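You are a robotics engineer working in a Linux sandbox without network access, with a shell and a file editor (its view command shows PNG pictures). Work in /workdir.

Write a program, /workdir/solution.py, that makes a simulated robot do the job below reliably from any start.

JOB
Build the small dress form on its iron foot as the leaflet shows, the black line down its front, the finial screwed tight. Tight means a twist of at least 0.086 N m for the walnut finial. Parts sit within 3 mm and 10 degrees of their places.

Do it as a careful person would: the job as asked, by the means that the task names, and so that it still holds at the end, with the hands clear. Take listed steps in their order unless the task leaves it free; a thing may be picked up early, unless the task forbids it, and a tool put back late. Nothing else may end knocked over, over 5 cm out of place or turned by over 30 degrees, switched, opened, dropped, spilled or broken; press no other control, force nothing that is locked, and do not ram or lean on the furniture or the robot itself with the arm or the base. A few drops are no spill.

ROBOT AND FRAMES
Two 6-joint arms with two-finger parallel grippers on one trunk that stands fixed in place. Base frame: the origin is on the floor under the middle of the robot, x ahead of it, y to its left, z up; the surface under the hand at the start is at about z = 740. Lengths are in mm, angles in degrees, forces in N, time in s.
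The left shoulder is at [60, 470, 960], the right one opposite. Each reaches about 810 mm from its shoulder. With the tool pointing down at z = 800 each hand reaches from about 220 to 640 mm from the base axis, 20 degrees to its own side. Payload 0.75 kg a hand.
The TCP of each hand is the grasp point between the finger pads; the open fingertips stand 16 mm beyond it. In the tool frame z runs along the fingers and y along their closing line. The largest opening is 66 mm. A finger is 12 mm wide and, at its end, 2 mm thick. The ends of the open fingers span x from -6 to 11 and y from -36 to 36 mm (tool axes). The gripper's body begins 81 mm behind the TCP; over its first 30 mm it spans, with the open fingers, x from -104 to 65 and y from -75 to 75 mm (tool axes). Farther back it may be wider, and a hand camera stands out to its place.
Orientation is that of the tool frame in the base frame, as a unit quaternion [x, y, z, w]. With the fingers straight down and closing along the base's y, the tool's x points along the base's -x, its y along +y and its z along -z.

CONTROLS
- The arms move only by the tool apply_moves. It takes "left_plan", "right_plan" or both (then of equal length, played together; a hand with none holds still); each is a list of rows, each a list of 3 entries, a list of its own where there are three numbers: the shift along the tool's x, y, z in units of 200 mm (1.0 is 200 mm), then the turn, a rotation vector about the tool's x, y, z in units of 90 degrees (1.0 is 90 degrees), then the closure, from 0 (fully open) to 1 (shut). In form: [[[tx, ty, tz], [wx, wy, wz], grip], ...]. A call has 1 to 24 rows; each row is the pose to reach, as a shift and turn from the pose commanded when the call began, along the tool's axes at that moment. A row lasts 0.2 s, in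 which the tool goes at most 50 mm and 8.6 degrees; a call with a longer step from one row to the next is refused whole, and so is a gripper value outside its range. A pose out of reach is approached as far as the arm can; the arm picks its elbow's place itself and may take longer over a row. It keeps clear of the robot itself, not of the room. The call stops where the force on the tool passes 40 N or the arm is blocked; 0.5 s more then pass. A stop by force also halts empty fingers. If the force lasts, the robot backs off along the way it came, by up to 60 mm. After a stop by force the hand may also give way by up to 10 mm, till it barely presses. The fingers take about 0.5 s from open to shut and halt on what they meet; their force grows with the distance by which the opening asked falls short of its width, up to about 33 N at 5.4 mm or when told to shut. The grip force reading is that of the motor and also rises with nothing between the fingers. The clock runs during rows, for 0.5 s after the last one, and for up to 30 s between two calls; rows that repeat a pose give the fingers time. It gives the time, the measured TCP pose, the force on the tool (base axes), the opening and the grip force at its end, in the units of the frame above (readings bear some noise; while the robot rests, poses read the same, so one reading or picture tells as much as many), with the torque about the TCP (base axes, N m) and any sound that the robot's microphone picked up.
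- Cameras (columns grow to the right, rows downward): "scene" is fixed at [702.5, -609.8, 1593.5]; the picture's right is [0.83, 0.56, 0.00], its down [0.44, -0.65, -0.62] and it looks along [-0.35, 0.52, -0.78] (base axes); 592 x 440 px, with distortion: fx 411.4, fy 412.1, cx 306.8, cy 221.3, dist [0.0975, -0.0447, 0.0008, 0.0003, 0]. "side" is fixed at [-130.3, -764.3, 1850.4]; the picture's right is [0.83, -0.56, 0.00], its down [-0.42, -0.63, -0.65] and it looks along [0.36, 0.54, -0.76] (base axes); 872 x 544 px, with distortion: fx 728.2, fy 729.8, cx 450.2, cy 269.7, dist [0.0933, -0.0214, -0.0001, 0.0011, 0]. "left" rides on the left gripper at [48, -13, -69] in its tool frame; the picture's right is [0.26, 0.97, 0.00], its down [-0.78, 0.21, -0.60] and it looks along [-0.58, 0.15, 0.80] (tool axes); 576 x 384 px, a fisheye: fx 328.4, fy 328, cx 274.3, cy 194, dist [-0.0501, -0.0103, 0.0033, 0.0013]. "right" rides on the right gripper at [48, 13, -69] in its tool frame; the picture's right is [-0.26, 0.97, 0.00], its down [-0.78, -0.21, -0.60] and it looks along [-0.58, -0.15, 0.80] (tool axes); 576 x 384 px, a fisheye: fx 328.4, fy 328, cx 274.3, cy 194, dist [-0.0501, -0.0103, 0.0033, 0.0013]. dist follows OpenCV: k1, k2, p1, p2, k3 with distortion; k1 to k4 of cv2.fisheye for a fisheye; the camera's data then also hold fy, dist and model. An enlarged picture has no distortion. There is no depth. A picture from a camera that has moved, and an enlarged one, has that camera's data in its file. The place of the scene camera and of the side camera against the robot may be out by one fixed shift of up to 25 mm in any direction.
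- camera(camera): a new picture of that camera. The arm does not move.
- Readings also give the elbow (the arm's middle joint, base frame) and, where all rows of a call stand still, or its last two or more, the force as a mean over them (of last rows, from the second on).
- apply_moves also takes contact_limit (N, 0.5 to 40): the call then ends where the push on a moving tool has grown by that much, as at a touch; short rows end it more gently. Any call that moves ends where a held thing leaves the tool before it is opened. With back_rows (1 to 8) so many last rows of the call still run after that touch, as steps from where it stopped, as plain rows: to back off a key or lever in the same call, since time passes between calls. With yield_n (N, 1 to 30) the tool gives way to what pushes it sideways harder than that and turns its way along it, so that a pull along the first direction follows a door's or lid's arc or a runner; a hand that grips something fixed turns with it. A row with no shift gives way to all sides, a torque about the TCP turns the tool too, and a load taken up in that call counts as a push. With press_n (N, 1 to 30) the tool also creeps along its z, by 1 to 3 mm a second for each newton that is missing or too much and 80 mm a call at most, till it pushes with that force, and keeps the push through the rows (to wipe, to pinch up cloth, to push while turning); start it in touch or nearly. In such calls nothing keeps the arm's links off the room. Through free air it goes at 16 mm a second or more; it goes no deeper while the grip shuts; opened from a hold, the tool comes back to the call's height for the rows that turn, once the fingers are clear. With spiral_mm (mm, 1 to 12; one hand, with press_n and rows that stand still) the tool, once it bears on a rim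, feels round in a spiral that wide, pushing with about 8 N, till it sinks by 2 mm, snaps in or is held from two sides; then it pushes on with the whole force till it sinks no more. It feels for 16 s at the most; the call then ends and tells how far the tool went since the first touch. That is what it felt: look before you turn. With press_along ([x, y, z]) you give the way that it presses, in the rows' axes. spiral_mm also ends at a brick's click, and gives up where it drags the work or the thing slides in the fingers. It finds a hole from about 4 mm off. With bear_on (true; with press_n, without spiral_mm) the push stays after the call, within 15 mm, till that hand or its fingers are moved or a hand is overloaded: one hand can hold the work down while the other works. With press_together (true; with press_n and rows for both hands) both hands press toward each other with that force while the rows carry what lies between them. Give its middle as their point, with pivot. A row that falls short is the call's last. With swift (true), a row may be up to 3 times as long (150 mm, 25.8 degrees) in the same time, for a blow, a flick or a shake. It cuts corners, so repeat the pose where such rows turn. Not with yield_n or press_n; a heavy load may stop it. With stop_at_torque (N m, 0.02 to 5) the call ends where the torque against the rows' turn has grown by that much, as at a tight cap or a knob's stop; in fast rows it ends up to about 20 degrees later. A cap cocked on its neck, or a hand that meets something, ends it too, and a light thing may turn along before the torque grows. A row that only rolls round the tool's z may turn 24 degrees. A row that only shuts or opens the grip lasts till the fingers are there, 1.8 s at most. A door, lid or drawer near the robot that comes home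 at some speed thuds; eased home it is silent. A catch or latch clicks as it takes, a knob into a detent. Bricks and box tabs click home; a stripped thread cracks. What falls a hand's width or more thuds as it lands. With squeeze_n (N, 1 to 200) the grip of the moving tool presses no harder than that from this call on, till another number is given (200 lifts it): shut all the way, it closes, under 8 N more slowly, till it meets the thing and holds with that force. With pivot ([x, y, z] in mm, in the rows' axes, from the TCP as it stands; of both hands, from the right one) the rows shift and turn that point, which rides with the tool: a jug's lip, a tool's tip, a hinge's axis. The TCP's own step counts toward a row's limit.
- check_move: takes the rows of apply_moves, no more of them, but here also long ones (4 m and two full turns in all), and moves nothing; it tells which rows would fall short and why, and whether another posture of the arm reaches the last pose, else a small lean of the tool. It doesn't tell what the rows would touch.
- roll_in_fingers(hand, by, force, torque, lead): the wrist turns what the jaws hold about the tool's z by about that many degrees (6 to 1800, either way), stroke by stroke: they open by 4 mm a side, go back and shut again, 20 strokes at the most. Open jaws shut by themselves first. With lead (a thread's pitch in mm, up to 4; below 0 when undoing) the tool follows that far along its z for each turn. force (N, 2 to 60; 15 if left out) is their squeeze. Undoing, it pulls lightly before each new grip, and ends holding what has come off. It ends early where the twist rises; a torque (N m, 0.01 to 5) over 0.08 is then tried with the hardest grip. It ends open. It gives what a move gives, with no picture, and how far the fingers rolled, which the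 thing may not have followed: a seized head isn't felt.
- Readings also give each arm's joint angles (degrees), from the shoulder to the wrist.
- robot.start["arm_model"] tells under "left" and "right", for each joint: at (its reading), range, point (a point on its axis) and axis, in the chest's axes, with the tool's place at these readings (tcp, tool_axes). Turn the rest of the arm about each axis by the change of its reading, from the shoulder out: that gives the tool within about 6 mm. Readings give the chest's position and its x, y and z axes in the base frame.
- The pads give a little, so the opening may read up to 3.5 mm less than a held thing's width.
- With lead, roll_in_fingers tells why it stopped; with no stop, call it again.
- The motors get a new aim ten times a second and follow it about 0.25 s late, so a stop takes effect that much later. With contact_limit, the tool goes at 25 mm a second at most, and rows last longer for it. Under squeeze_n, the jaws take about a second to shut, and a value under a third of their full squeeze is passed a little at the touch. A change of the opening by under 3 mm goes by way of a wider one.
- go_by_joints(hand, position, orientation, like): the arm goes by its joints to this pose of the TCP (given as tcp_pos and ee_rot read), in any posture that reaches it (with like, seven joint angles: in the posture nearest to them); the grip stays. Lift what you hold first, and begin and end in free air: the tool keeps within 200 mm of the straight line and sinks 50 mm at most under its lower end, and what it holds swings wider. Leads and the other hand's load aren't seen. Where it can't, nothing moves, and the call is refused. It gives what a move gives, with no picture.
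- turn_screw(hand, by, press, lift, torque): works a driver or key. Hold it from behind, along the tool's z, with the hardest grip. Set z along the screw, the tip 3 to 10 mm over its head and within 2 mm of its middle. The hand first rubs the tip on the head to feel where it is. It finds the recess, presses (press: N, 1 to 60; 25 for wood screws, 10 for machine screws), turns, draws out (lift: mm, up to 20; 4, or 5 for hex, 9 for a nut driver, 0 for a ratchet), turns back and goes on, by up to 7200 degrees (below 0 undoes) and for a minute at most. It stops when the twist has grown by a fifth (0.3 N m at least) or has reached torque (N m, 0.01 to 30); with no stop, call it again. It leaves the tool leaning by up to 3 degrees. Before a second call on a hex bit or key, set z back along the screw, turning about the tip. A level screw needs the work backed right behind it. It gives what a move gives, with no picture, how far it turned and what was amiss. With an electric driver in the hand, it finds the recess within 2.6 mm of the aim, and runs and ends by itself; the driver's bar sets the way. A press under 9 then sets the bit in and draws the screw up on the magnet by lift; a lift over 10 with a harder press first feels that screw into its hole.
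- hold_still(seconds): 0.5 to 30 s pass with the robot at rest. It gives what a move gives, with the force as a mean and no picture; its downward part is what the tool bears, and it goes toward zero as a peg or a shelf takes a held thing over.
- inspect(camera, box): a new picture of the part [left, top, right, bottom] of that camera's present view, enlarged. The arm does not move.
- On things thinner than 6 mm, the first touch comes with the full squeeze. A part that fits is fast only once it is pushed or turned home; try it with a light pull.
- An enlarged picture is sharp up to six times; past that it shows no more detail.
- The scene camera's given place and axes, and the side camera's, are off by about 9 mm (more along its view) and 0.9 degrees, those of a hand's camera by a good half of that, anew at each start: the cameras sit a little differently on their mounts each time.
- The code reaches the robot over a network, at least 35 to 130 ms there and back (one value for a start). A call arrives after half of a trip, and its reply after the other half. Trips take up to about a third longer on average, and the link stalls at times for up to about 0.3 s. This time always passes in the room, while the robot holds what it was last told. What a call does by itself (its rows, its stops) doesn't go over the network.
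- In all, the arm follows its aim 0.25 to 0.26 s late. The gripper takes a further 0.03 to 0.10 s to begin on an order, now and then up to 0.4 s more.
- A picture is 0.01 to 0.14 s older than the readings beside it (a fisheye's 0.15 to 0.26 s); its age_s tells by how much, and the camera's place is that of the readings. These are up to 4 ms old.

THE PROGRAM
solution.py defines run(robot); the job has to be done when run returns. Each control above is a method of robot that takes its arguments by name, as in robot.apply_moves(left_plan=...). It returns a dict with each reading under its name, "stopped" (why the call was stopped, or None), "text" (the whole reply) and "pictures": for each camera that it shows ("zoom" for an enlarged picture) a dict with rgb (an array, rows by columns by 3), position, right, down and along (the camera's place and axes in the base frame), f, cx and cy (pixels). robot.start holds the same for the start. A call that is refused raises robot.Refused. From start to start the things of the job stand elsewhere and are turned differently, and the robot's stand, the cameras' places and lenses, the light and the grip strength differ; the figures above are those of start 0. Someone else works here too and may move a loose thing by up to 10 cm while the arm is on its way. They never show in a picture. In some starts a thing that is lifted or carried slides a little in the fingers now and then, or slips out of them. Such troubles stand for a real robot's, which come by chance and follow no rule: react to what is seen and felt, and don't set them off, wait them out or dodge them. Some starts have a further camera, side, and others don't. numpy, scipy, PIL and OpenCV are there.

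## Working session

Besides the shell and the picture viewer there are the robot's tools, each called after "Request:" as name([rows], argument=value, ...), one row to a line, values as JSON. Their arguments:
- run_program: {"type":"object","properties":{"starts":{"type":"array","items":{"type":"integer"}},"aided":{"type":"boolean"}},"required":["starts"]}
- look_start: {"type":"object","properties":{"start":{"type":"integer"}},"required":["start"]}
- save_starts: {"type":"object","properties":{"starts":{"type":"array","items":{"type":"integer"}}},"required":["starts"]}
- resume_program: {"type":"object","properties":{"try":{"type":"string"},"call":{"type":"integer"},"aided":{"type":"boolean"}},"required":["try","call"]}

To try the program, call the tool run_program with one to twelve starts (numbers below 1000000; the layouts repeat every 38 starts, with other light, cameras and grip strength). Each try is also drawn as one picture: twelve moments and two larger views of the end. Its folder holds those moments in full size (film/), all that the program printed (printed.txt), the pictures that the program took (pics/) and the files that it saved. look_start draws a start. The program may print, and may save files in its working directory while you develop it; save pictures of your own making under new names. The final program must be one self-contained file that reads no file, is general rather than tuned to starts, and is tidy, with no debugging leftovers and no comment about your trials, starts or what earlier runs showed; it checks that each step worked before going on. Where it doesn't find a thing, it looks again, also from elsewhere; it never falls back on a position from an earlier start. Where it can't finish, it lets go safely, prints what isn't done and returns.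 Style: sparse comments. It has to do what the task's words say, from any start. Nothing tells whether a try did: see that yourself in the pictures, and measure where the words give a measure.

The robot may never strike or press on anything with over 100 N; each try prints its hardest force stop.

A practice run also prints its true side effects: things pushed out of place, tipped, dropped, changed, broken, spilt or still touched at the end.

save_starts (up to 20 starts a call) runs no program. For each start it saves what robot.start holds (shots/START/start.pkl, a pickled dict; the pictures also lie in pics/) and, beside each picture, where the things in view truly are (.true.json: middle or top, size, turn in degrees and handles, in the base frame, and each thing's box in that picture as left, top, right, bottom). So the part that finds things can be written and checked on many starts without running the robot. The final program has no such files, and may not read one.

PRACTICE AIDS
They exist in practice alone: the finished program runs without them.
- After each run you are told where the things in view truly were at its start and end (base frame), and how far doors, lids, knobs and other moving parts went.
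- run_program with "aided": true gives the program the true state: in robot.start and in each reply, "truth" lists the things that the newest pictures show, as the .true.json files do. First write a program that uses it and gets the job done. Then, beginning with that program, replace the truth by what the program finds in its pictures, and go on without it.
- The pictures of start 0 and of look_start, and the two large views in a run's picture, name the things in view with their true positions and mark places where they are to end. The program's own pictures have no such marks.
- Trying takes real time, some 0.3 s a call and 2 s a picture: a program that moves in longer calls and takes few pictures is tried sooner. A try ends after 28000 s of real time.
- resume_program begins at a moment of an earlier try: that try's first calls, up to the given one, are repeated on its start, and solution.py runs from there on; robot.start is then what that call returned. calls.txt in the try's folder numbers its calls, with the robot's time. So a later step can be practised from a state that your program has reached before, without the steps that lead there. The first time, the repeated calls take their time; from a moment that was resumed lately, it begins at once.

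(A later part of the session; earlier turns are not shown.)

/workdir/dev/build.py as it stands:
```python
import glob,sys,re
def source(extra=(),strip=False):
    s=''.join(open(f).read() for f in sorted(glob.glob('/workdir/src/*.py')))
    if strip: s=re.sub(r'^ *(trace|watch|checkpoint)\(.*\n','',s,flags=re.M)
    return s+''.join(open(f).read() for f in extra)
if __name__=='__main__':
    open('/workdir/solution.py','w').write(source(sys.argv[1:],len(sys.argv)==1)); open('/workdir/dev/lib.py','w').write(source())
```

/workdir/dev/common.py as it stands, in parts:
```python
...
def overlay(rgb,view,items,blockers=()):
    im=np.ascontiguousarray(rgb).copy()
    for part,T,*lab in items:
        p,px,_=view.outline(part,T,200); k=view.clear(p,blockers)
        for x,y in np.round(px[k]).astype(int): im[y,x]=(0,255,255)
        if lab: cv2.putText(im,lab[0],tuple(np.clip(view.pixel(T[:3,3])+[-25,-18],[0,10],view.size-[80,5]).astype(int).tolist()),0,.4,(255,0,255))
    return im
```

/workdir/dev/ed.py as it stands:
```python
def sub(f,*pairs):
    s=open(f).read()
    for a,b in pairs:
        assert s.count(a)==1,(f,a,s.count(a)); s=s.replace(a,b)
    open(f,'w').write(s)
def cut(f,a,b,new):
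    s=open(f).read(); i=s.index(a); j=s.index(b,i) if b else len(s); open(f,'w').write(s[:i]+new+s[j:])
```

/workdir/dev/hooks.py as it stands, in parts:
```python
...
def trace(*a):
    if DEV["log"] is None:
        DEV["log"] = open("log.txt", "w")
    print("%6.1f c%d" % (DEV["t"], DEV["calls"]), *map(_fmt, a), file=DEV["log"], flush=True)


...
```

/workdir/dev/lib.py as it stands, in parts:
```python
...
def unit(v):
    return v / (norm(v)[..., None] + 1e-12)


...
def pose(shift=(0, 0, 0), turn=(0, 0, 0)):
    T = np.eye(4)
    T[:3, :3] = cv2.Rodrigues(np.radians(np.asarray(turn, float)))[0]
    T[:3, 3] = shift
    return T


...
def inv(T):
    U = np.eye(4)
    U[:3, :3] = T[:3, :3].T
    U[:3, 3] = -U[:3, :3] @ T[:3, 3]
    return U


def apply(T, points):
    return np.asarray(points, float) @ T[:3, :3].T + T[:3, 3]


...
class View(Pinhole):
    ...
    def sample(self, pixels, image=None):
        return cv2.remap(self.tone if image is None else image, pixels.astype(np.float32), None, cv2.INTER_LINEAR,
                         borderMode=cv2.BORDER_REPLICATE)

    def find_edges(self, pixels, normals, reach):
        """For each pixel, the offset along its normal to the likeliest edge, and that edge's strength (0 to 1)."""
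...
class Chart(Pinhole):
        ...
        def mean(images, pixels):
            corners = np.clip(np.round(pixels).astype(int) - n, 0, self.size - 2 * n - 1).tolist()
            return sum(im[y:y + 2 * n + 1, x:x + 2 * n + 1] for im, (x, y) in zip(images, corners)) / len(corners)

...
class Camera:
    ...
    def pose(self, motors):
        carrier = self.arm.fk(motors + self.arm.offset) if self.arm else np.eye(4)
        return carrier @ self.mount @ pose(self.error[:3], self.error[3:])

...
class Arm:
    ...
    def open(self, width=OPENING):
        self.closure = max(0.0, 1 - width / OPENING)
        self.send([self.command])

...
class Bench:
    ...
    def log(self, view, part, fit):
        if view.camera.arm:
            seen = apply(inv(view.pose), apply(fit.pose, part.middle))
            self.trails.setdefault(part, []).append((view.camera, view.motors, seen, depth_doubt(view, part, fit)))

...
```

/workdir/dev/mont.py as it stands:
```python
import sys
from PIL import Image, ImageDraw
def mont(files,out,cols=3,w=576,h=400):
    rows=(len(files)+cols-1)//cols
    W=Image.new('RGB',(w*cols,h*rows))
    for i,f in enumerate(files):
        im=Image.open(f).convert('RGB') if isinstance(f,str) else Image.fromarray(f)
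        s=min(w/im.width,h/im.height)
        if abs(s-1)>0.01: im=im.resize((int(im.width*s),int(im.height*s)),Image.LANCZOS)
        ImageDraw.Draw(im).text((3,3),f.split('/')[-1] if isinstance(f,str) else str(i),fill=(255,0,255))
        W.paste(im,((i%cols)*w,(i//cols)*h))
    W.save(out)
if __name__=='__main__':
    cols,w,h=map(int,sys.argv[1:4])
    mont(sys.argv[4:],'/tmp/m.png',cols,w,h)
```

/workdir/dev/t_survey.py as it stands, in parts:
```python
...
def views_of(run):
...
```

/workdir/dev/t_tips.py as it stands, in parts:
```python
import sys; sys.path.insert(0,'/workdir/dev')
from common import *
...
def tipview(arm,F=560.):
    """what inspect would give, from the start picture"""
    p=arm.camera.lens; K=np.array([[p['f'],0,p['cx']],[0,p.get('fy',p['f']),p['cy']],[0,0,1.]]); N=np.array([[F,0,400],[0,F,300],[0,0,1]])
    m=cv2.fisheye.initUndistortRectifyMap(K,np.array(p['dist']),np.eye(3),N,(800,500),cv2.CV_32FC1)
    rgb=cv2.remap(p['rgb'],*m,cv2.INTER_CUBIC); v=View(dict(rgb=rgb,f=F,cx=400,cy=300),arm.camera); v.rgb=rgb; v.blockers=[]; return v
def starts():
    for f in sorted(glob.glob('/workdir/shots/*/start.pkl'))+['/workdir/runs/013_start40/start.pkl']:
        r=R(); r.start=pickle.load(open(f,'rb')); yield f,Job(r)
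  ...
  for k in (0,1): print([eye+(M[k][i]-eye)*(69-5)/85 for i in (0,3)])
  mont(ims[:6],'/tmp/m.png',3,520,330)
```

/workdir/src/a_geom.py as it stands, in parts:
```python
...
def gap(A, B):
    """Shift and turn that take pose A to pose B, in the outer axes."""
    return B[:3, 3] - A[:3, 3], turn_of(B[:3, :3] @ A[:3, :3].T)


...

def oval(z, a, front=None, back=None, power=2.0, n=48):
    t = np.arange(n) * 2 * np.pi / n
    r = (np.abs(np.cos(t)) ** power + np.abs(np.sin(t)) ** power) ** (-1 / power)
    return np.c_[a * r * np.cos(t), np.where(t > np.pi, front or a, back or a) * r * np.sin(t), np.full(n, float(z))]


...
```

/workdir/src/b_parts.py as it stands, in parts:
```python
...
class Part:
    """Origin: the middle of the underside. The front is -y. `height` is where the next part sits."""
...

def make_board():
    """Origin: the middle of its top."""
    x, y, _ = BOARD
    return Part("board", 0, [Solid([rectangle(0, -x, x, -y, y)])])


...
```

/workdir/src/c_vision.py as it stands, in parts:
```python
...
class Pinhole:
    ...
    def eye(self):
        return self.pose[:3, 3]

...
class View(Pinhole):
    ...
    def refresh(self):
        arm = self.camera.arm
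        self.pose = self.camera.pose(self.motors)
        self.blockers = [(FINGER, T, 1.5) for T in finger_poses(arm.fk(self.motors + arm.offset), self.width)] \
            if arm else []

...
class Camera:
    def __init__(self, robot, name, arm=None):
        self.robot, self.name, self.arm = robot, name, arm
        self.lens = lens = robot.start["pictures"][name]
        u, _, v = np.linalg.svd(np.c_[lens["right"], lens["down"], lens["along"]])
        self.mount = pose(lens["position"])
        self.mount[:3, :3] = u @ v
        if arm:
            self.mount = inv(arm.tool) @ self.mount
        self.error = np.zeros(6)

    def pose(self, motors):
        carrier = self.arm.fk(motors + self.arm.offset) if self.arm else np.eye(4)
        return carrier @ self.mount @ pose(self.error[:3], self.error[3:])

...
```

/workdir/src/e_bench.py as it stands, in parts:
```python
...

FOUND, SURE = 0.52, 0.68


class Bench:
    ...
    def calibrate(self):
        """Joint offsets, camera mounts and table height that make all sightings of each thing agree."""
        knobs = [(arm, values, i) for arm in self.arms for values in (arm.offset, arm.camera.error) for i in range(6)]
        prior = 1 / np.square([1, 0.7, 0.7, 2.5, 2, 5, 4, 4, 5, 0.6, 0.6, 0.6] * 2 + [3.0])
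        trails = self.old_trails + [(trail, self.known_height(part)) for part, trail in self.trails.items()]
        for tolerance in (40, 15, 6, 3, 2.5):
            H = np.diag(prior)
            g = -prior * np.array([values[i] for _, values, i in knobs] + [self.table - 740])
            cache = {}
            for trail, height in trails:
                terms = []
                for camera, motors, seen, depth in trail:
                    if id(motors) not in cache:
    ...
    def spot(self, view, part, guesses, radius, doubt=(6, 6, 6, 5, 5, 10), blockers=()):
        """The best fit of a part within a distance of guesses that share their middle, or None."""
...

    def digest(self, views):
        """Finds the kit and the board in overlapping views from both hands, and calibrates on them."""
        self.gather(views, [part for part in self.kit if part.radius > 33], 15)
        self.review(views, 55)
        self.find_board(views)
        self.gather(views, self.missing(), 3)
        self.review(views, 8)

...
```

```bash
cd /workdir && cat > dev/t_tips2.py <<'E'
import sys; sys.path.insert(0,'/workdir/dev')
from t_tips import *
# pixel templates (left camera; mirrored about x=400 for the right): far edge point, corner, corner, far edge point
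TPL=np.array([[[100,150],[215,138],[214,198],[150,295]],[[700,300],[609,238],[586,283],[608,400]]],float)
out=[];ims=[]
for f,j in starts():
    for a,sg in zip(j.arms,(1,-1)):
        v=tipview(a); v.pose=a.camera.mount; im=v.rgb.copy(); g=v.tone.mean(2); row=[]; ok=1
        for k in (0,1):
            px=TPL[k].copy(); px[:,0]=400+sg*(px[:,0]-400); mid=px.mean(0)
            P=np.concatenate([np.linspace(px[i],px[i+1],14)[2:-2] for i in range(3)])
            N=np.repeat([unit(px[i+1]-px[i])[::-1]*[1,-1] for i in range(3)],10,0); N*=np.sign(((P-mid)*N).sum(1))[:,None]
            d=np.dstack(np.meshgrid(np.arange(-90,91,2),np.arange(-90,91,2))).reshape(-1,1,2)
            o,i_=v.sample(P+4*N+d,g),v.sample(P-4*N+d,g)
            sc=(np.clip(o-i_,-.3,.3)*(i_<np.log(40+60))).mean(1); px=px+d[sc.argmax()]
            L=[]
            for i in range(3):
                P=np.linspace(px[i],px[i+1],40)[5:-5]; n=unit(px[i+1]-px[i])[::-1]*[1,-1]; o,w=v.find_edges(P,np.tile(n,(30,1)),7); P=P+n*o[:,None]
                dd=cv2.fitLine(P.astype(np.float32),cv2.DIST_L1,0,.01,.01).ravel(); L.append(np.cross(np.r_[dd[2:],1],np.r_[dd[:2],0]))
                ok*=np.percentile(np.abs(np.c_[P,np.ones(30)]@L[-1]),75)<0.9
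            c=[np.cross(L[i],L[i+1]) for i in (0,1)]; c=[x[:2]/x[2] for x in c]
            e=[c[m]+120*unit(L[i][:2][::-1]*[1,-1])*np.sign((px[3*m]-c[m])@(L[i][:2][::-1]*[1,-1])) for m,i in((0,0),(1,2))]
            pts=np.array([e[0],c[0],c[1],e[1]]); row.append(pts)
            for u in pts: cv2.circle(im,tuple(int(x) for x in u),4,(255,0,0),1)
        if ok: out.append((f,sg,a.camera.mount,(np.array(row)-[400,300])/560))
        else: ims.append(im)
pickle.dump(out,open('/tmp/tips.pkl','wb')); print(len(out),len(ims))
mont(ims[:6],'/tmp/m.png',3,520,330)
E
python3 dev/t_tips2.py
cat > dev/t_tips3.py <<'E'
import sys; sys.path.insert(0,'/workdir/dev')
from common import *
from scipy.optimize import least_squares
out=pickle.load(open('/tmp/tips.pkl','rb'))
print('given mounts',np.mean([m[:3,3]*[1,s,1] for f,s,m,p in out],0),np.std([m[:3,3]*[1,s,1] for f,s,m,p in out],0))
Z=np.array([[3,16,16,-5],[0,16,16,-5.]])
def model(x): return np.dstack([x.reshape(2,4,2),Z]).reshape(-1,3)
def proj(M,s,m,e):
    C=m@pose(e[:3],e[3:]); q=apply(inv(C),M*[1,s,1]); return q[:,:2]/q[:,2:]
X=[]
for f,s,m,p in out:
    r=np.dstack([p,np.ones((2,4))])@m[:3,:3].T; X.append((m[:3,3]+r*((Z-m[2,3])/r[...,2])[...,None])*[1,s,1])
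X=np.array(X); x=X.mean(0)[...,:2].ravel(); print(x)
for s in (1,-1): print(s,X[[o[1]==s for o in out]].mean(0)[...,:2].ravel())
n=len(out); sig=np.array([3,3,4,.35,.35,.35])
def res(v):
    M=model(v[:16]); R=[]
    for k,(f,s,m,p) in enumerate(out):
        e=v[16+6*k:22+6*k]; d=((proj(M,s,m,e)-p.reshape(-1,2))*560).reshape(2,4,2)
        nn=unit(p[:,[0,3]]-p[:,[1,2]])[...,::-1]*[1,-1]
        R+=[d[:,1:3].ravel()/.7,(d[:,[0,3]]*nn).sum(2).ravel()/.7,d[:,[0,3]].ravel()/30,e/sig]
    return np.concatenate(R)
r=least_squares(res,np.r_[x,np.zeros(6*n)],loss='soft_l1',max_nfev=12)
print(model(r.x[:16])); E=r.x[16:].reshape(-1,6); print('err mean',E.mean(0),'std',E.std(0)); print('px rms',np.sqrt((r.fun.reshape(n,-1)[:,:12]**2).mean(0))*.7)
for k,(f,s,m,p) in enumerate(out):
    if f.split('/')[-2] in ('1','3','4','5','9','10','12'): print(f.split('/')[-2],s,E[k])
E
python3 dev/t_tips3.py; for s in 1 3 4 5 9 10 12; do echo $s; grep -E " cal |centred" runs/013_start$s/log.txt | head -3 | cut -c1-140; done
```

```text
46 36
given mounts [ 47.84 -12.72 -69.26] [0.73 0.61 0.34]
[  8.99 -45.21   9.04 -32.89  -1.32 -32.78  -8.39 -34.67   9.49  45.09   8.21  33.38  -1.94  33.4  -10.54  36.19]
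1 [  9.14 -45.66   9.18 -33.48  -1.3  -33.41  -8.25 -35.24   9.51  45.18   8.04  33.53  -2.26  33.55 -10.81  36.32]
-1 [  8.76 -44.51   8.84 -31.97  -1.37 -31.81  -8.6  -33.79   9.45  44.96   8.47  33.15  -1.45  33.17 -10.12  36.  ]
[[  9.36 -44.24   3.  ]
 [  8.89 -32.85  16.  ]
 [ -1.52 -32.75  16.  ]
 [ -8.02 -34.51  -5.  ]
 [ 10.23  44.13   0.  ]
 [  8.29  33.27  16.  ]
 [ -1.92  33.26  16.  ]
 [-10.21  35.96  -5.  ]]
err mean [ 0.12  0.06 -0.02 -0.08  0.14 -0.08] std [0.8  0.91 1.38 1.13 1.19 0.5 ]
px rms [ 8.8   1.51  8.34  2.26  6.2  10.42  5.48 10.91  3.86  7.38 11.67  6.11]
10 1 [-0.43 -0.89 -1.9   0.75 -0.43  0.22]
12 -1 [ 0.82 -1.08 -1.46  1.29  0.98 -0.1 ]
3 1 [ 2.01  1.63 -0.08 -1.94  3.3   0.22]
3 -1 [-0.63  0.1   1.45  0.07 -0.47 -0.74]
4 1 [ 0.33  0.81  1.63 -0.95  0.56 -2.1 ]
5 1 [ 0.51  1.67  0.62 -2.    0.78 -0.56]
9 1 [ 0.49 -1.27 -2.14  1.29  0.76  0.61]
1
  38.0 c24 cal left [ 0.6 -0.3 -0.1 -0.6 -0.   3. ] [-1.1  0.9  6.5 -0.2  0.2  0.2] 743.2
  38.0 c24 cal right [ 0.5  0.2 -0.4 -2.1 -0.1  0.7] [-2.6  1.4  1.9 -0.3 -0.4 -0.2] 743.2
  84.0 c41 centred [ 0.7 -1.3 -0. ]
3
  38.1 c24 cal left [ 1.1 -0.2  0.2 -3.8 -1.   0.4] [ 6.4  5.7 -0.2  0.3  0.5  0.2] 739.8
  38.1 c24 cal right [ 0.3  0.2 -0.  -1.6 -0.5  0.4] [-0.4 -1.   1.6  0.1 -0.4 -0.3] 739.8
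 116.5 c69 centred [-0.8 -0.5  0. ]
4
  38.7 c23 cal left [-0.2 -0.3 -0.4  1.   0.2  2.6] [ 1.   2.5  1.2 -0.1  0.   0. ] 742.8
  38.7 c23 cal right [ 1.1  0.3 -0.7 -3.4 -0.1 -2.9] [-0.8 -4.3  4.6 -0.   0.1  0. ] 742.8
 109.1 c54 centred [-0.3  0.3 -0. ]
5
  38.9 c23 cal left [-1.4 -0.7  0.1  5.6 -1.6 -0.2] [ 1.7  3.3  5.  -0.4 -0.1 -0.1] 742.4
  38.9 c23 cal right [-1.6  2.8 -4.1  2.5  3.3  3.6] [ 3.7 -4.3  9.8  0.1 -0.5 -0.4] 742.4
 119.7 c67 centred [-0.7 -2.1 -0. ]
9
  38.5 c24 cal left [ 0.7  0.2 -0.6 -1.6  0.  -0.3] [ 2.9 -2.5 -7.1 -0.3  0.4  0.2] 739.5
  38.5 c24 cal right [-1.4  0.1 -0.9  3.7  0.4  0.7] [ 5.2 -2.3  1.1  0.1  0.1 -0. ] 739.5
 115.2 c66 centred [-0.2 -1.7  0. ]
10
  42.2 c23 cal left [-0.8 -0.4  0.2  4.  -0.6 -3.8] [-2.2 -1.3 -2.9  0.1 -0.3 -0.3] 739.4
  42.2 c23 cal right [ 0.2  0.  -0.1  0.5 -2.   0.3] [-0.5  0.3  2.8 -0.1 -0.4 -0.3] 739.4
 123.4 c67 centred [-0.6 -1.7 -0. ]
12
  37.7 c23 cal left [-1.   0.3 -0.6  1.5 -1.5  2.7] [-0.8 -0.6 -1.1  0.3 -0.   0.1] 741.0
  37.7 c23 cal right [ 0.4 -0.  -0.  -3.1  0.9  3.6] [ 3.  -3.6 -2.3 -0.2  0.1  0. ] 741.0
 121.3 c66 centred [ 0.2 -0.3 -0. ]
```

```bash
cd /workdir && sed -i 's/,75)<0.9/,75)<1.6/' dev/t_tips2.py && python3 dev/t_tips2.py && sed -i "s/loss='soft_l1',max_nfev=12/x_scale='jac',max_nfev=10/" dev/t_tips3.py && python3 dev/t_tips3.py
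```

```text
56 26
given mounts [ 47.76 -12.65 -69.29] [0.74 0.63 0.35]
[  9.16 -45.62   9.18 -33.43  -1.13 -33.34  -8.16 -35.18   9.61  44.78   8.43  33.07  -1.68  33.05 -10.27  35.85]
1 [  8.98 -45.49   9.11 -33.3   -1.38 -33.23  -8.34 -35.07   9.49  45.29   8.09  33.65  -2.09  33.59 -10.62  36.36]
-1 [  9.42 -45.81   9.29 -33.61  -0.78 -33.48  -7.9  -35.33   9.79  44.06   8.92  32.23  -1.1   32.27  -9.76  35.11]
[[ 11.83 -38.56   3.  ]
 [  9.01 -33.73  16.  ]
 [ -1.36 -33.64  16.  ]
 [ -1.25 -32.86  -5.  ]
 [ 14.3   29.32   0.  ]
 [  8.3   33.48  16.  ]
 [ -1.91  33.46  16.  ]
 [ -0.39  29.42  -5.  ]]
err mean [-0.3   0.47 -1.13  0.02  0.04 -0.13] std [2.54 2.24 4.68 0.88 0.84 1.35]
px rms [1.39 1.63 0.84 3.22 1.54 1.   1.12 1.54 2.01 1.55 2.16 1.85]
10 1 [-1.47  0.52 -6.18  1.08 -0.44  0.01]
10 -1 [-1.61  1.9   1.82  0.03 -0.33 -0.77]
12 1 [-0.95 -0.44 -3.12 -0.55 -0.32  0.22]
12 -1 [ 2.31 -0.83 -4.12  1.13  0.49 -0.2 ]
3 1 [ 4.88  5.18 -2.31  0.04  1.47  0.73]
3 -1 [-1.31  0.68  0.91  0.45  0.03 -0.93]
4 1 [-6.72 -5.96  9.22 -1.09  4.38 -9.46]
5 1 [ 0.96  4.52 -0.93 -0.39  0.38 -0.47]
9 1 [ 1.83  0.34 -9.94  1.26  0.68  0.94]
```

View /tmp/m.png

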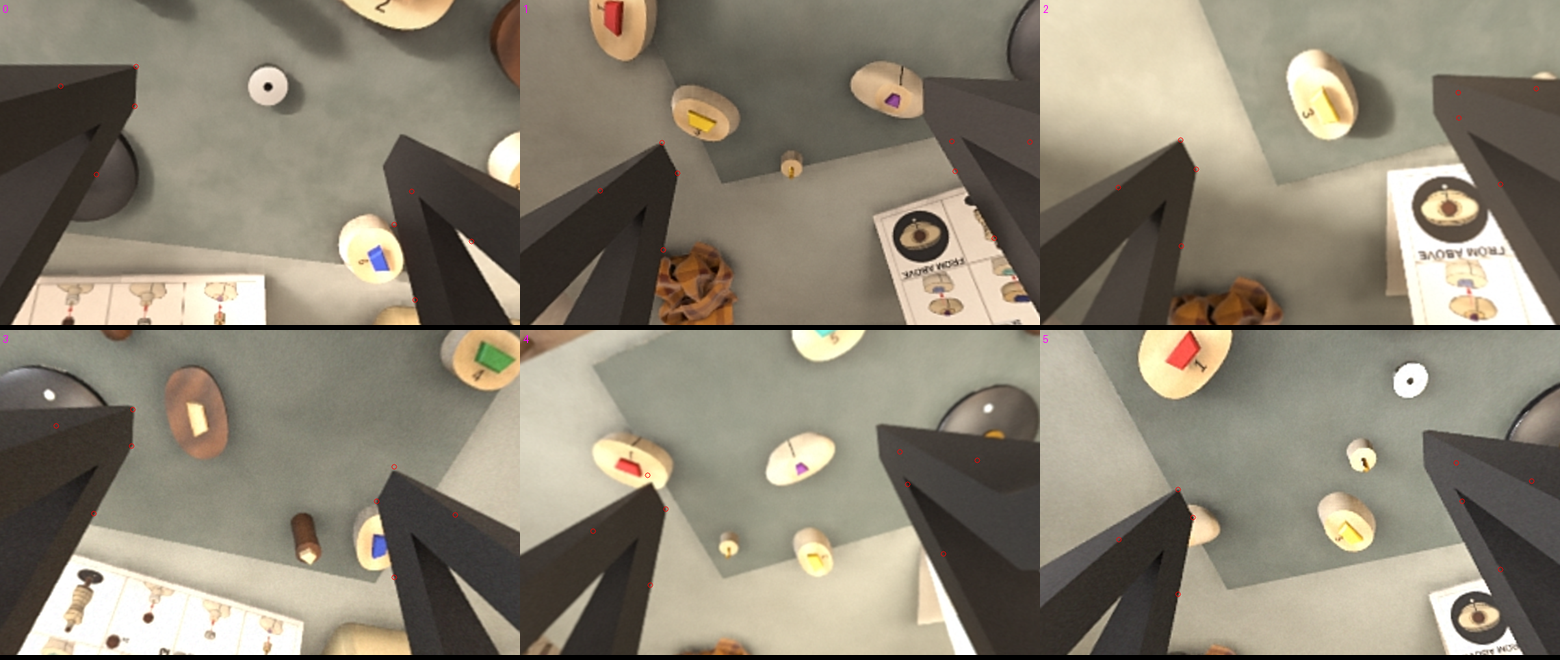

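```bash
cd /workdir && sed -i 's/np.log(40+60)/np.log(40+95)/; s/,75)<1.6/,75)<1.1/' dev/t_tips2.py && python3 dev/t_tips2.py && cat > dev/t_tips3.py <<'E'
import sys; sys.path.insert(0,'/workdir/dev')
from common import *
from scipy.optimize import least_squares
out=pickle.load(open('/tmp/tips.pkl','rb'))
sig=np.array([3,3,4,.4,.4,.4])
def model(x):
    q=np.array([[x[0],x[1],-5],[x[2],33+x[6],16],[x[3],33,16],[x[4],x[5],-5]]); return np.r_[q*[1,-1,1],q]
def one(M,o,e):
    f,s,m,p=o; C=m@pose(e[:3],e[3:]); q=apply(inv(C),M*[1,s,1]); u=(q[:,:2]/q[:,2:]).reshape(2,4,2)
    nn=unit(u[:,[0,3]]-u[:,[1,2]])[...,::-1]*[1,-1]
    return np.r_[(u-p)[:,1:3].ravel()*560/.7,((u-p)[:,[0,3]]*nn).sum(2).ravel()*560/.7,e/sig]
x=np.array([14,45,8.6,-1.7,-10,35,0.])
for it in range(3):
    R=[least_squares(lambda e:one(model(x),o,e),np.zeros(6)) for o in out]; c=np.array([r.cost for r in R]); keep=c<3*np.median(c); use=[o for o,k in zip(out,keep) if k]
    r=least_squares(lambda v:np.concatenate([one(model(v[:7]),o,v[7+6*k:13+6*k]) for k,o in enumerate(use)]),np.r_[x,np.concatenate([r.x for r,k in zip(R,keep) if k])],max_nfev=5); x=r.x[:7]
    E=r.x[7:].reshape(-1,6); print(len(use),x,'err mean',E.mean(0),'std',E.std(0))
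F=r.fun.reshape(len(use),-1)[:,:12]*.7; print('px rms',np.sqrt((F**2).mean(0))); print(F[[o[1]==1 for o in use]].mean(0))
for k,(f,s,m,p) in enumerate(use):
    if f.split('/')[-2] in ('1','3','4','5','9','10','12'): print(f.split('/')[-2],s,E[k])
E
python3 dev/t_tips3.py
```

```text
70 12
59 [12.4  43.26  8.55 -1.8  -8.55 34.68  0.06] err mean [ 0.19  0.04 -0.37  0.04  0.08 -0.06] std [2.78 2.63 4.46 0.34 0.2  0.35]
58 [12.45 42.86  8.44 -1.91 -8.66 34.68  0.06] err mean [ 0.24  0.04 -0.35  0.04  0.07 -0.06] std [2.78 2.59 4.49 0.29 0.19 0.35]
58 [12.45 42.86  8.44 -1.91 -8.66 34.68  0.06] err mean [ 0.24  0.04 -0.35  0.04  0.07 -0.06] std [2.78 2.59 4.49 0.29 0.19 0.35]
px rms [0.52 0.7  0.45 0.89 0.49 0.57 0.4  0.6  0.31 0.34 0.33 0.38]
[ 0.07  0.51 -0.06 -0.41  0.34 -0.38 -0.33  0.26  0.03 -0.07 -0.01  0.03]
10 1 [-1.65 -0.72 -4.62  0.42 -0.23 -0.6 ]
10 -1 [-2.23  1.59  3.44 -0.14 -0.12 -0.3 ]
12 -1 [ 2.96 -2.61 -2.58  0.14  0.06  0.35]
3 1 [ 6.83  5.76 -0.51  0.43  0.63  0.09]
3 -1 [-1.38  0.23  2.5   0.2  -0.04 -0.43]
4 1 [1.1  4.55 0.17 0.01 0.14 0.02]
4 -1 [-0.6  -3.1   5.29  0.09 -0.16  0.33]
5 1 [ 1.26  4.77  0.83 -0.21  0.35 -0.87]
9 1 [ 2.94 -1.95 -8.7   0.06  0.27  0.1 ]
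9 -1 [ 4.4  -3.    0.6   0.2   0.12  0.38]
```

```bash
cd /workdir && cat dev/t_survey.py dev/t_mock.py; cat runs/013_start5/pics/006_zoom.json; head -c 1500 runs/013_start5/calls.txt; python3 -c "
from PIL import Image; print(Image.open('/workdir/runs/013_start5/pics/006_zoom.png').size)"
```

```text
import sys; sys.path.insert(0,'/workdir/dev')
from common import *
import glob,lib
class R: pass
def pic(f):
    d=json.load(open(f[:-3]+'json')); d['rgb']=cv2.imread(f)[...,::-1].copy(); return d
def views_of(run):
    st=int(run.split('start')[1]); r=R(); d=f'/workdir/runs/{run}'
    r.start=pickle.load(open(d+'/start.pkl' if os.path.exists(d+'/start.pkl') else f'/workdir/shots/{st}/start.pkl','rb'))
    j=Job(r); V=[]
    for f in sorted(glob.glob(d+'/pics/0*_zoom.png'))[:11]:
        s=pic(f)
        if any(norm(np.subtract(s['position'],c.lens['position']))<1 for c in j.fixed):
            if V: break
            continue
        a=j.arms[len(V)//4]; a.motors=a.ik(campose(s)@inv(a.camera.mount)); v=View(s,a.camera); v.rgb=s['rgb']; V.append(v)
    return st,j,V
def report(b,tr):
    o=[]
    for p in b.kit:
        if p.pose is None: o.append(p.name+':MISSING'); continue
        t=tr[p.name]; e=norm(apply(p.pose,(p.corners.min(0)+p.corners.max(0))/2)[:2]-t['centre'][:2]); y=wrap(yaw_of(p.pose)-t['yaw'])*p.keyed; k=tilt_of(p.pose)
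        if e>9 or abs(y)>6 or abs(k-t['tilt'])>5: o.append('%s:%.0f,Y%.0f,T%.0f/%d'%(p.name,e,y,k,t['tilt']))
    return ' '.join(o)
if __name__=='__main__':
  verbose='-v' in sys.argv; ims=[]
  if verbose:
    sc=Bench.scan
    def scan(s,view,*a,**k):
        h=sc(s,view,*a,**k); print('  v',V.index(view),' '.join('%s%s(%.2f z%.0f)'%(p.name[:4],'' if norm(f.pose[:2,3]-tr[p.name]['centre'][:2])<40 else '-FALSE',f.quality,f.pose[2,3]) for p,f in h)); return h
    Bench.scan=scan
  for run in [a for a in sys.argv[1:] if a!='-v']:
    st,j,V=views_of(os.path.basename(run)); b=j.bench; tr=truth(st); t0=time.time(); b.digest(V)
    print(st,'t %.1f'%(time.time()-t0),'board',b.board.pose[:2,3]-tr['board']['centre'][:2],round(yaw_of(b.board.pose)-90-tr['board']['yaw'],1),'table %.1f'%b.table,report(b,tr))
    ims=[overlay(v.rgb,v,[(p,T,p.name) for p,T in b.standing()]+[(b.board,b.board.pose)]) for v in V]
  mont(ims[:8],'/tmp/m.png',4,440,440)
import sys; sys.path.insert(0,'/workdir/dev')
from t_plan import *
import traceback,types
V='-v' in sys.argv; SLIP=float(os.environ.get('SLIP',0)); SHUF='-r' in sys.argv
class Mock:
    Refused=KeyError
    def __init__(s,j,rng):
        s.j,s.rng,s.t=j,rng,0; s.T={p:p.pose for p in j.kit}; s.a={a.side:dict(arm=a,q=PARK.copy(),m=PARK.copy(),w=66.,held=None) for a in j.arms}; s.notes=[]; s.turned=0
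    def reply(s,stop=None):
        r={'stopped':stop,'text':'','time':s.t}
        for k,a in s.a.items():
            T=a['arm'].fk(a['m'])
            if a['held']: T=raised(T,max(0,s.floor(a['held'][0],T@a['held'][1])))
            v=np.radians(turn_of(T)); r[k+'_tcp_pos']=T[:3,3]; r[k+'_ee_rot']=[*(unit(v)*math.sin(norm(v)/2)),math.cos(norm(v)/2)]; r[k+'_width']=a['w']; r[k+'_wrist_torque']=[0,0,.03+np.clip((s.turned-2100)*.004,0,.2)]
        return r
    def floor(s,p,T):
        k=s.j.kit.index(p); lo=s.j.kit[k-1]
        if k and across(T[:3,3],s.T[lo][:3,3])<6: return s.T[lo][2,3]+lo.height-T[2,3]
        return (749 if s.j.bench.on_board(T[:3,3])>8 else 740)-apply(T,p.corners)[:,2].min()
    def snap(s,p,T):
        lo=s.T[s.j.kit[s.j.kit.index(p)-1]]
        return moved(T,(lo-T)[:3,3]*[1,1,0]) if T[2,3]>760 and tilt_of(T)<5 else T
    def scatter(s,p,c,tumble):
        for _ in range(200):
            x=np.r_[c[:2]+s.rng.uniform(-70,70,2),749]
            if s.j.bench.on_board(x)>25 and all(across(x,T[:3,3])>p.radius+o.half.max()+5 for o,T in s.T.items() if o is not p): break
        A=p.attitudes(tumble) if tumble else p.attitudes()[:1]; s.T[p]=moved(spin(s.rng.uniform(0,360))@A[s.rng.integers(len(A))],x)
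    def apply_moves(s,**k):
        side=[x for x in k if x.endswith('_plan')][0][:-5]; rows=k[side+'_plan']; a=s.a[side]; T0=P=a['arm'].fk(a['q']); assert len(rows)<=24; stop=None
        for t,w,g in rows:
            T=T0@pose(np.array(t)*200,np.array(w)*90); d,r=gap(P,T); assert norm(d)<50 and (norm(r)<8.6 or norm(d)<.01 and norm(r)<24),(d,r); P=T
            q=a['arm'].ik(T); a['m']=a['m'].clip(q-PLAY,q+PLAY)
        while a['held'] and a['held'][0].name!='foot' and 0.1<s.floor(a['held'][0],a['arm'].fk(a['m'])@a['held'][1])<25: a['m']=a['m']-[0,.02,0,0,0,0]
        a['q']=a['arm'].ik(T); T=a['arm'].fk(a['m']); s.t+=.2*len(rows)+.7; want=66*(1-g)
        if a['held']:
            p,G=a['held']; s.turned+=(p.name=='finial' and a['arm'].load is None)*rows[-1][1][2]*90; U=T@G; U=placed(levelled(U),UP*25,apply(U,UP*25)*[1,1,0]+UP*774) if p.name=='foot' else U; U=s.T[p]=raised(U,max(0,s.floor(p,U)))
            if want>a['w']: a['held']=None; U=levelled(U) if tilt_of(U)<25 else U; s.T[p]=s.snap(p,raised(U,s.floor(p,U))); a['w']=want
            elif s.floor(p,U)<-20 and s.rng.random()<SLIP:
                a['held']=None; a['w']=0; stop='dropped'; s.scatter(p,U[:3,3],s.rng.random()<.6); s.notes.append('drop:%s/%d'%(p.name,tilt_of(s.T[p])))
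            elif s.floor(p,U)<-20 and s.rng.random()<SLIP: a['held']=p,pose(s.rng.normal(0,2,3)*[1,0,1],(0,s.rng.normal(0,6),0))@G
        else:
            if g==1 and a['w']>1:
                for p,U in s.T.items():
                    if p.distance(apply(inv(U)@T,[PAD+[0,0,5]]))[0]<1.5: a['held']=p,inv(T)@U; want=26
            a['w']=want
        return s.reply(stop)
    def go_by_joints(s,hand,position,orientation,like):
        *x,w=orientation; a=s.a[hand]; a['q']=a['arm'].ik(pose(position,unit(np.array(x))*2*math.degrees(math.atan2(norm(np.array(x)),w)))); a['m']=a['q']; return s.reply()
def trial(seed):
    rng=np.random.default_rng(seed); j=world(seed%20)
    if SHUF:
        loose=[p for p in j.kit[1:] if tilt_of(p.pose)<1]
        for grp in ([p for p in loose if p.round],[p for p in loose if not p.round]):
            for p,x in zip(grp,rng.permutation([p.pose[:3,3] for p in grp])): p.pose=pose(x,(0,0,rng.uniform(0,360)))
    m=Mock(j,rng); j.robot=m
    for a in j.arms: a.robot=m; a.reset(PARK); a.camera.take=lambda *a:None
    def look(camera,part,T,radius=14,*a,**k):
        U=m.T[part]
        if not part.keyed: U=U@spin(-yaw_of(inv(T)@U))
        return None,(types.SimpleNamespace(pose=U,quality=.9,share=1) if norm(gap(T,U)[0])<radius+6 and norm(gap(T,U)[1])<40 else None)
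    def hunt(parts,near=None):
        if near is not None: j.hover_view(near)
        for p in parts: p.pose=m.T[p]
    j.look_at,j.hunt,j.survey=look,hunt,lambda:None; j.bench.note=lambda v,p,f:setattr(p,'pose',f.pose)
    j.bench.spot=lambda v,p,*a,**k:types.SimpleNamespace(pose=m.T[p])
    def trace(*a):
        if V: print('%.0f'%m.t,*a)
        if a[0]=='TROUBLE' and 'dropped' not in str(a[1]): m.notes.append(str(a[1])[:48])
    lib.trace=trace; lib.watch=lib.checkpoint=lib._looked=lambda *a:None
    if SLIP: p=j.kit[rng.integers(1,13)]; m.scatter(p,p.centre,False)
    try: j.work()
    except Exception: print(traceback.format_exc()[-700:])
    print(seed,'built',j.built,j.tight,'t %.0f'%m.t,'; '.join(dict.fromkeys(m.notes)),flush=True)
if __name__=='__main__':
  for x in sys.argv[1:]:
    if x[0]!='-': trial(int(x))
{"position": [381.5, 307.1, 1119.8], "right": [0.9866, 0.0819, 0.1409], "down": [0.0908, -0.9941, -0.0584], "along": [0.1353, 0.0704, -0.9883], "f": 359.8, "cx": 383.6, "cy": 256.7, "age_s": 0.204}1 2.0 s go_by_joints
2 3.7 s go_by_joints
3 3.8 s inspect
4 8.7 s apply_moves
5 8.8 s inspect
6 13.5 s apply_moves
7 13.6 s inspect
8 16.5 s apply_moves
9 16.6 s inspect
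10 18.5 s apply_moves
11 18.7 s inspect
12 22.1 s apply_moves
13 26.0 s apply_moves
14 26.1 s inspect
15 30.9 s apply_moves
16 31.0 s inspect
17 33.5 s apply_moves
18 33.6 s inspect
19 35.5 s apply_moves
20 35.7 s inspect
21 38.9 s apply_moves
22 52.6 s inspect
23 52.9 s inspect
24 56.2 s apply_moves
25 59.5 s apply_moves
26 59.6 s inspect
27 60.9 s apply_moves
28 62.4 s apply_moves
29 63.9 s apply_moves
30 65.0 s apply_moves
31 66.7 s apply_moves
32 66.8 s inspect
33 68.1 s apply_moves
34 69.3 s apply_moves
35 70.2 s apply_moves
36 71.8 s apply_moves
37 72.7 s apply_moves
38 75.0 s apply_moves
39 75.2 s inspect
40 76.5 s apply_moves
41 77.9 s apply_moves
42 79.5 s apply_moves
43 80.6 s apply_moves
44 83.6 s apply_moves
45 83.8 s inspect
46 85.3 s apply_moves
47 86.5 s apply_moves
48 87.6 s apply_moves
49 89.0 s apply_moves
50 90.1 s apply_moves
51 93.3 s apply_moves
52 93.4 s inspect
53 94.8 s apply_moves
54 96.2 s apply_moves
55 97.3 s apply_moves
56 98.4 s apply_moves
57 103.4 s apply_moves
58 104.5 s apply_moves
59 105.8 s apply_moves
60 107.3 s apply_moves
61 108.3 s apply_moves
62 108.5 s inspect
63 112.3 s apply_moves
64 112.5 s inspect
65 116.0 s apply_moves
66 119.7 s apply_moves
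67 119.9 s inspect
68 123.6 s apply_moves
69 123.8 s inspect
70 125.1 s apply_moves
71 126.5 s apply_moves
72 127.6 s appl(576, 576)
```

```bash
cd /workdir && cat > /tmp/e.py <<'E'
import sys; sys.path.insert(0,'/workdir/dev')
from ed import *
sub('src/a_geom.py',('''def oval(z,''','''class Wire(Solid):
    """An open line that shows from every side."""

    def edges_from(self, eye):
        return self.ends[:-1]


def oval(z,'''))
sub('src/b_parts.py',('''def make_board():''','''def make_fingertips():
    """The outlines of the open fingers' ends, in the tool frame."""
    tip = np.array([[12.4, 42.9, -5], [8.4, 33, 16], [-1.95, 33, 16], [-8.7, 34.7, -5]])
    return Part("fingertips", 16, [Wire([tip]), Wire([tip * [1, -1, 1]])])


def make_board():'''))
sub('src/c_vision.py',('''        self.error = np.zeros(6)
''','''        self.error, self.doubt = np.zeros(6), [4.0] * 3 + [0.4] * 3
'''),('carrier @ self.mount @ pose(self.error[:3], self.error[3:])','carrier @ pose(self.error[:3], self.error[3:]) @ self.mount'))
sub('src/e_bench.py',('''        prior = 1 / np.square([1, 0.7, 0.7, 2.5, 2, 5, 4, 4, 5, 0.6, 0.6, 0.6] * 2 + [3.0])
''','''        prior = 1 / np.square(sum((JOINT_DOUBT + arm.camera.doubt for arm in self.arms), []) + [3.0])
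'''),('FOUND, SURE = 0.52, 0.68\n','FOUND, SURE = 0.52, 0.68\nJOINT_DOUBT = [1, 0.7, 0.7, 2.5, 2, 5]\n'),
('''    def digest(self, views):
        """Finds the kit and the board in overlapping views from both hands, and calibrates on them."""
''','''    def find_fingertips(self, camera, views):
        """Corrects a hand camera's mount by where it sees its own fingers."""
        tips, found = make_fingertips(), []
        for view in views:
            view.pose, view.blockers = camera.mount, []
            guesses = [pose(unit(view.eye) * nearer) for nearer in (0, 4, -4, 8, -8, 12, -12)]
            if fit := self.spot(view, tips, guesses, 14, [6] * 3 + [0.3] * 3):
                found.append(fit)
            trace("tips", *((fit.quality * 100, fit.share * 100, *gap(np.eye(4), fit.pose)) if fit else ["NONE"]))
        if found:
            camera.mount = inv(max(found, key=lambda fit: fit.quality).pose) @ camera.mount
            camera.doubt[:3] = [0.4] * 3
        for view in views:
            view.refresh()

    def digest(self, views):
        """Finds the kit and the board in overlapping views from both hands, and calibrates on them."""
        for arm in self.arms:
            self.find_fingertips(arm.camera, [view for view in views if view.camera is arm.camera])
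'''))
sub('dev/t_survey.py',("  verbose='-v' in sys.argv; ims=[]\n","  verbose='-v' in sys.argv; ims=[]; lib.trace=print if verbose else lambda *a:0\n"),
("    ims=[overlay","    for a in j.arms: print('     ',a.offset,a.camera.error)\n    ims=[overlay"))
E
python3 /tmp/e.py && timeout 300 python3 dev/t_survey.py -v runs/013_start5 runs/013_start9 | cut -c1-200
```

```text
tips 96.51831137838592 98.75 [ 4.02 -2.7   2.3 ] [-0.34  0.03  0.94]
tips 96.99761775527969 95.0 [ 4.   -2.72  2.33] [-0.39  0.05  0.93]
tips 96.48788169999727 96.25 [ 4.02 -2.73  2.33] [-0.39  0.06  0.89]
tips 84.40478972370936 95.3125 [ 3.98 -2.72  2.45] [-0.35 -0.03  0.9 ]
tips 52.66747902536939 90.0 [  5.37   1.42 -11.8 ] [-0.14  0.21 -0.05]
tips 61.33953493101051 82.5 [  6.32  -1.45 -13.22] [ 0.45  0.18 -0.66]
tips NONE
tips NONE
  v 0 colu(0.69 z734) plat(0.80 z760) hip(0.76 z740) wais(0.77 z753) bust-FALSE(0.82 z728) bust-FALSE(0.81 z728)
  v 1 
  v 2 colu(0.71 z750)
  v 3 rib(0.67 z775) rib(0.66 z766)
  v 4 hem(0.82 z753) hem(0.82 z752) hem(0.83 z752) bell(0.78 z752) rib(0.79 z751) shou(0.75 z750)
  v 5 foot(0.70 z751) foot(0.72 z752)
  v 6 colu(0.78 z759) shou(0.69 z755) shou(0.69 z755)
  v 7 
  v 0 
  v 1 
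  v 2 neck(0.84 z752) ring(0.76 z742) ring-FALSE(0.80 z700) ring(0.76 z743) fini(0.98 z739)
  v 3 neck(0.88 z751) neck(0.88 z751) ring-FALSE(0.72 z699) ring-FALSE(0.72 z699) ring-FALSE(0.84 z700) fini(0.99 z740) fini(0.99 z740)
  v 4 neck(0.84 z752) ring-FALSE(0.64 z722)
  v 5 neck(0.88 z753) ring-FALSE(0.69 z704)
  v 6 neck(0.92 z750) ring-FALSE(0.94 z710) ring(0.86 z758) fini(0.96 z745)
  v 7 neck(0.86 z751) neck(0.86 z751) ring-FALSE(0.87 z712) ring-FALSE(0.87 z712) fini(0.98 z736)
5 t 15.9 board [5.86 2.52] 0.4 table 740.2 foot:13,Y2,T0/0 column:15,Y0,T0/0 plate:12,Y0,T0/0 hem:10,Y0,T0/0 hip:12,Y0,T0/0 belly:10,Y0,T0/0 waist:12,Y-0,T0/0 rib:12,Y-1,T0/0 bust:12,Y0,T10/11 shoulde
      [-1.19 -0.04 -0.07  5.66 -1.61  0.74] [-0.06  0.06  0.09 -0.25  0.05  0.  ]
      [-1.22  2.58 -4.21  2.24  3.22  2.88] [0.17 0.06 0.04 0.62 0.62 0.02]
tips 90.71465816475111 100.0 [-7.57 -1.35  6.1 ] [0.12 0.05 0.13]
tips 94.6062746959524 100.0 [-7.54 -1.36  6.06] [0.13 0.05 0.14]
tips 93.10680238575262 100.0 [-7.53 -1.34  6.03] [0.13 0.01 0.16]
tips 85.49542915961709 100.0 [-7.6  -1.4   6.25] [0.19 0.04 0.04]
tips 96.33221503599258 93.125 [-1.15 -4.97 -2.31] [ 0.25  0.04 -0.36]
tips 95.37252114804554 90.625 [-1.16 -4.98 -2.3 ] [ 0.22  0.02 -0.35]
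tips 93.88898709789851 91.5625 [-1.18 -4.99 -2.22] [ 0.31  0.1  -0.38]
tips 87.1911329422456 90.625 [-1.18 -4.95 -2.12] [ 0.25  0.1  -0.29]
  v 0 hip(0.71 z750) hip(0.81 z752) wais(0.62 z774) bust(0.76 z746) bust(0.76 z746)
  v 1 foot(0.85 z742) colu(0.74 z746) wais(0.68 z749)
  v 2 colu(0.81 z749) plat(0.77 z748) bell(0.82 z739) rib(0.81 z741) rib(0.80 z741) shou(0.77 z741)
  v 3 wais(0.81 z751) wais(0.81 z751)
  v 4 hem(0.80 z752)
  v 5 
  v 6 
  v 7 
  v 0 neck-FALSE(0.71 z769) ring(0.89 z752) fini(0.75 z743)
  v 1 ring(0.84 z754) ring(0.84 z754) fini(0.70 z750)
  v 2 ring(0.94 z751) ring(0.94 z751) fini(0.99 z741) fini(0.99 z741)
  v 3 ring(0.92 z748) fini(1.00 z743) fini(1.00 z743) fini(1.00 z743)
  v 4 neck(0.78 z753) neck(0.78 z753) neck(0.75 z750) fini-FALSE(0.62 z752) fini-FALSE(0.61 z801)
  v 5 neck(0.63 z739)
  v 6 neck-FALSE(0.79 z774) ring(0.88 z754) ring(0.88 z754) fini(0.81 z746) fini(0.82 z745)
  v 7 neck-FALSE(0.73 z769) neck-FALSE(0.73 z769) ring(0.86 z752) ring(0.86 z752) fini(0.90 z739) fini(0.90 z739) fini-FALSE(0.92 z750)
9 t 11.5 board [ 4.46 -2.18] 0.0 table 740.9 
      [ 0.81  0.36 -0.78 -1.67  0.05 -0.4 ] [ 0.07 -0.02  0.03 -0.42 -0.04 -0.  ]
      [-1.27  0.22 -1.15  3.74  0.45  0.45] [-0.05 -0.02 -0.    0.33 -0.05  0.  ]
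```

```bash
cd /workdir && cat > /tmp/a.py <<'E'
import sys; sys.path.insert(0,'/workdir/dev')
from t_survey import *
st,j,V=views_of('013_start5'); tips=make_fingertips(); ims=[]
print({k:v for k,v in j.arms[1].camera.lens.items() if k!='rgb'}, j.arms[1].camera.mount)
for v in V[4:]:
    v.pose,v.blockers=v.camera.mount,[]
    fit=j.bench.spot(v,tips,[pose(unit(v.eye)*n) for n in range(-20,21,3)],18,[10]*3+[1]*3)
    print(fit and (fit.quality,gap(np.eye(4),fit.pose)))
    ims.append(overlay(v.rgb,v,[(tips,fit.pose if fit else np.eye(4))]))
mont(ims,'/tmp/m.png',2,576,576)
E
python3 /tmp/a.py
```

```text
{'position': array([ 320.1, -188.7, 1109.8]), 'right': array([ 0.25,  0.97, -0.02]), 'down': array([ 0.79, -0.19,  0.59]), 'along': array([ 0.56, -0.16, -0.81]), 'f': 328.4, 'cx': 274.3, 'cy': 194.0, 'fy': 328.0, 'dist': array([-0.05, -0.01,  0.  ,  0.  ]), 'model': 'fisheye', 'age_s': 0.249} [[ -0.26  -0.78  -0.58  47.12]
 [  0.97  -0.21  -0.15  11.89]
 [ -0.    -0.6    0.8  -69.82]
 [  0.     0.     0.     1.  ]]
(np.float64(0.9481771974879929), (array([  7.42,   0.22, -16.72]), array([-0.29,  0.61, -0.19])))
(np.float64(0.9539298270089879), (array([  7.4 ,   0.19, -16.7 ]), array([-0.3 ,  0.58, -0.21])))
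None
None
```

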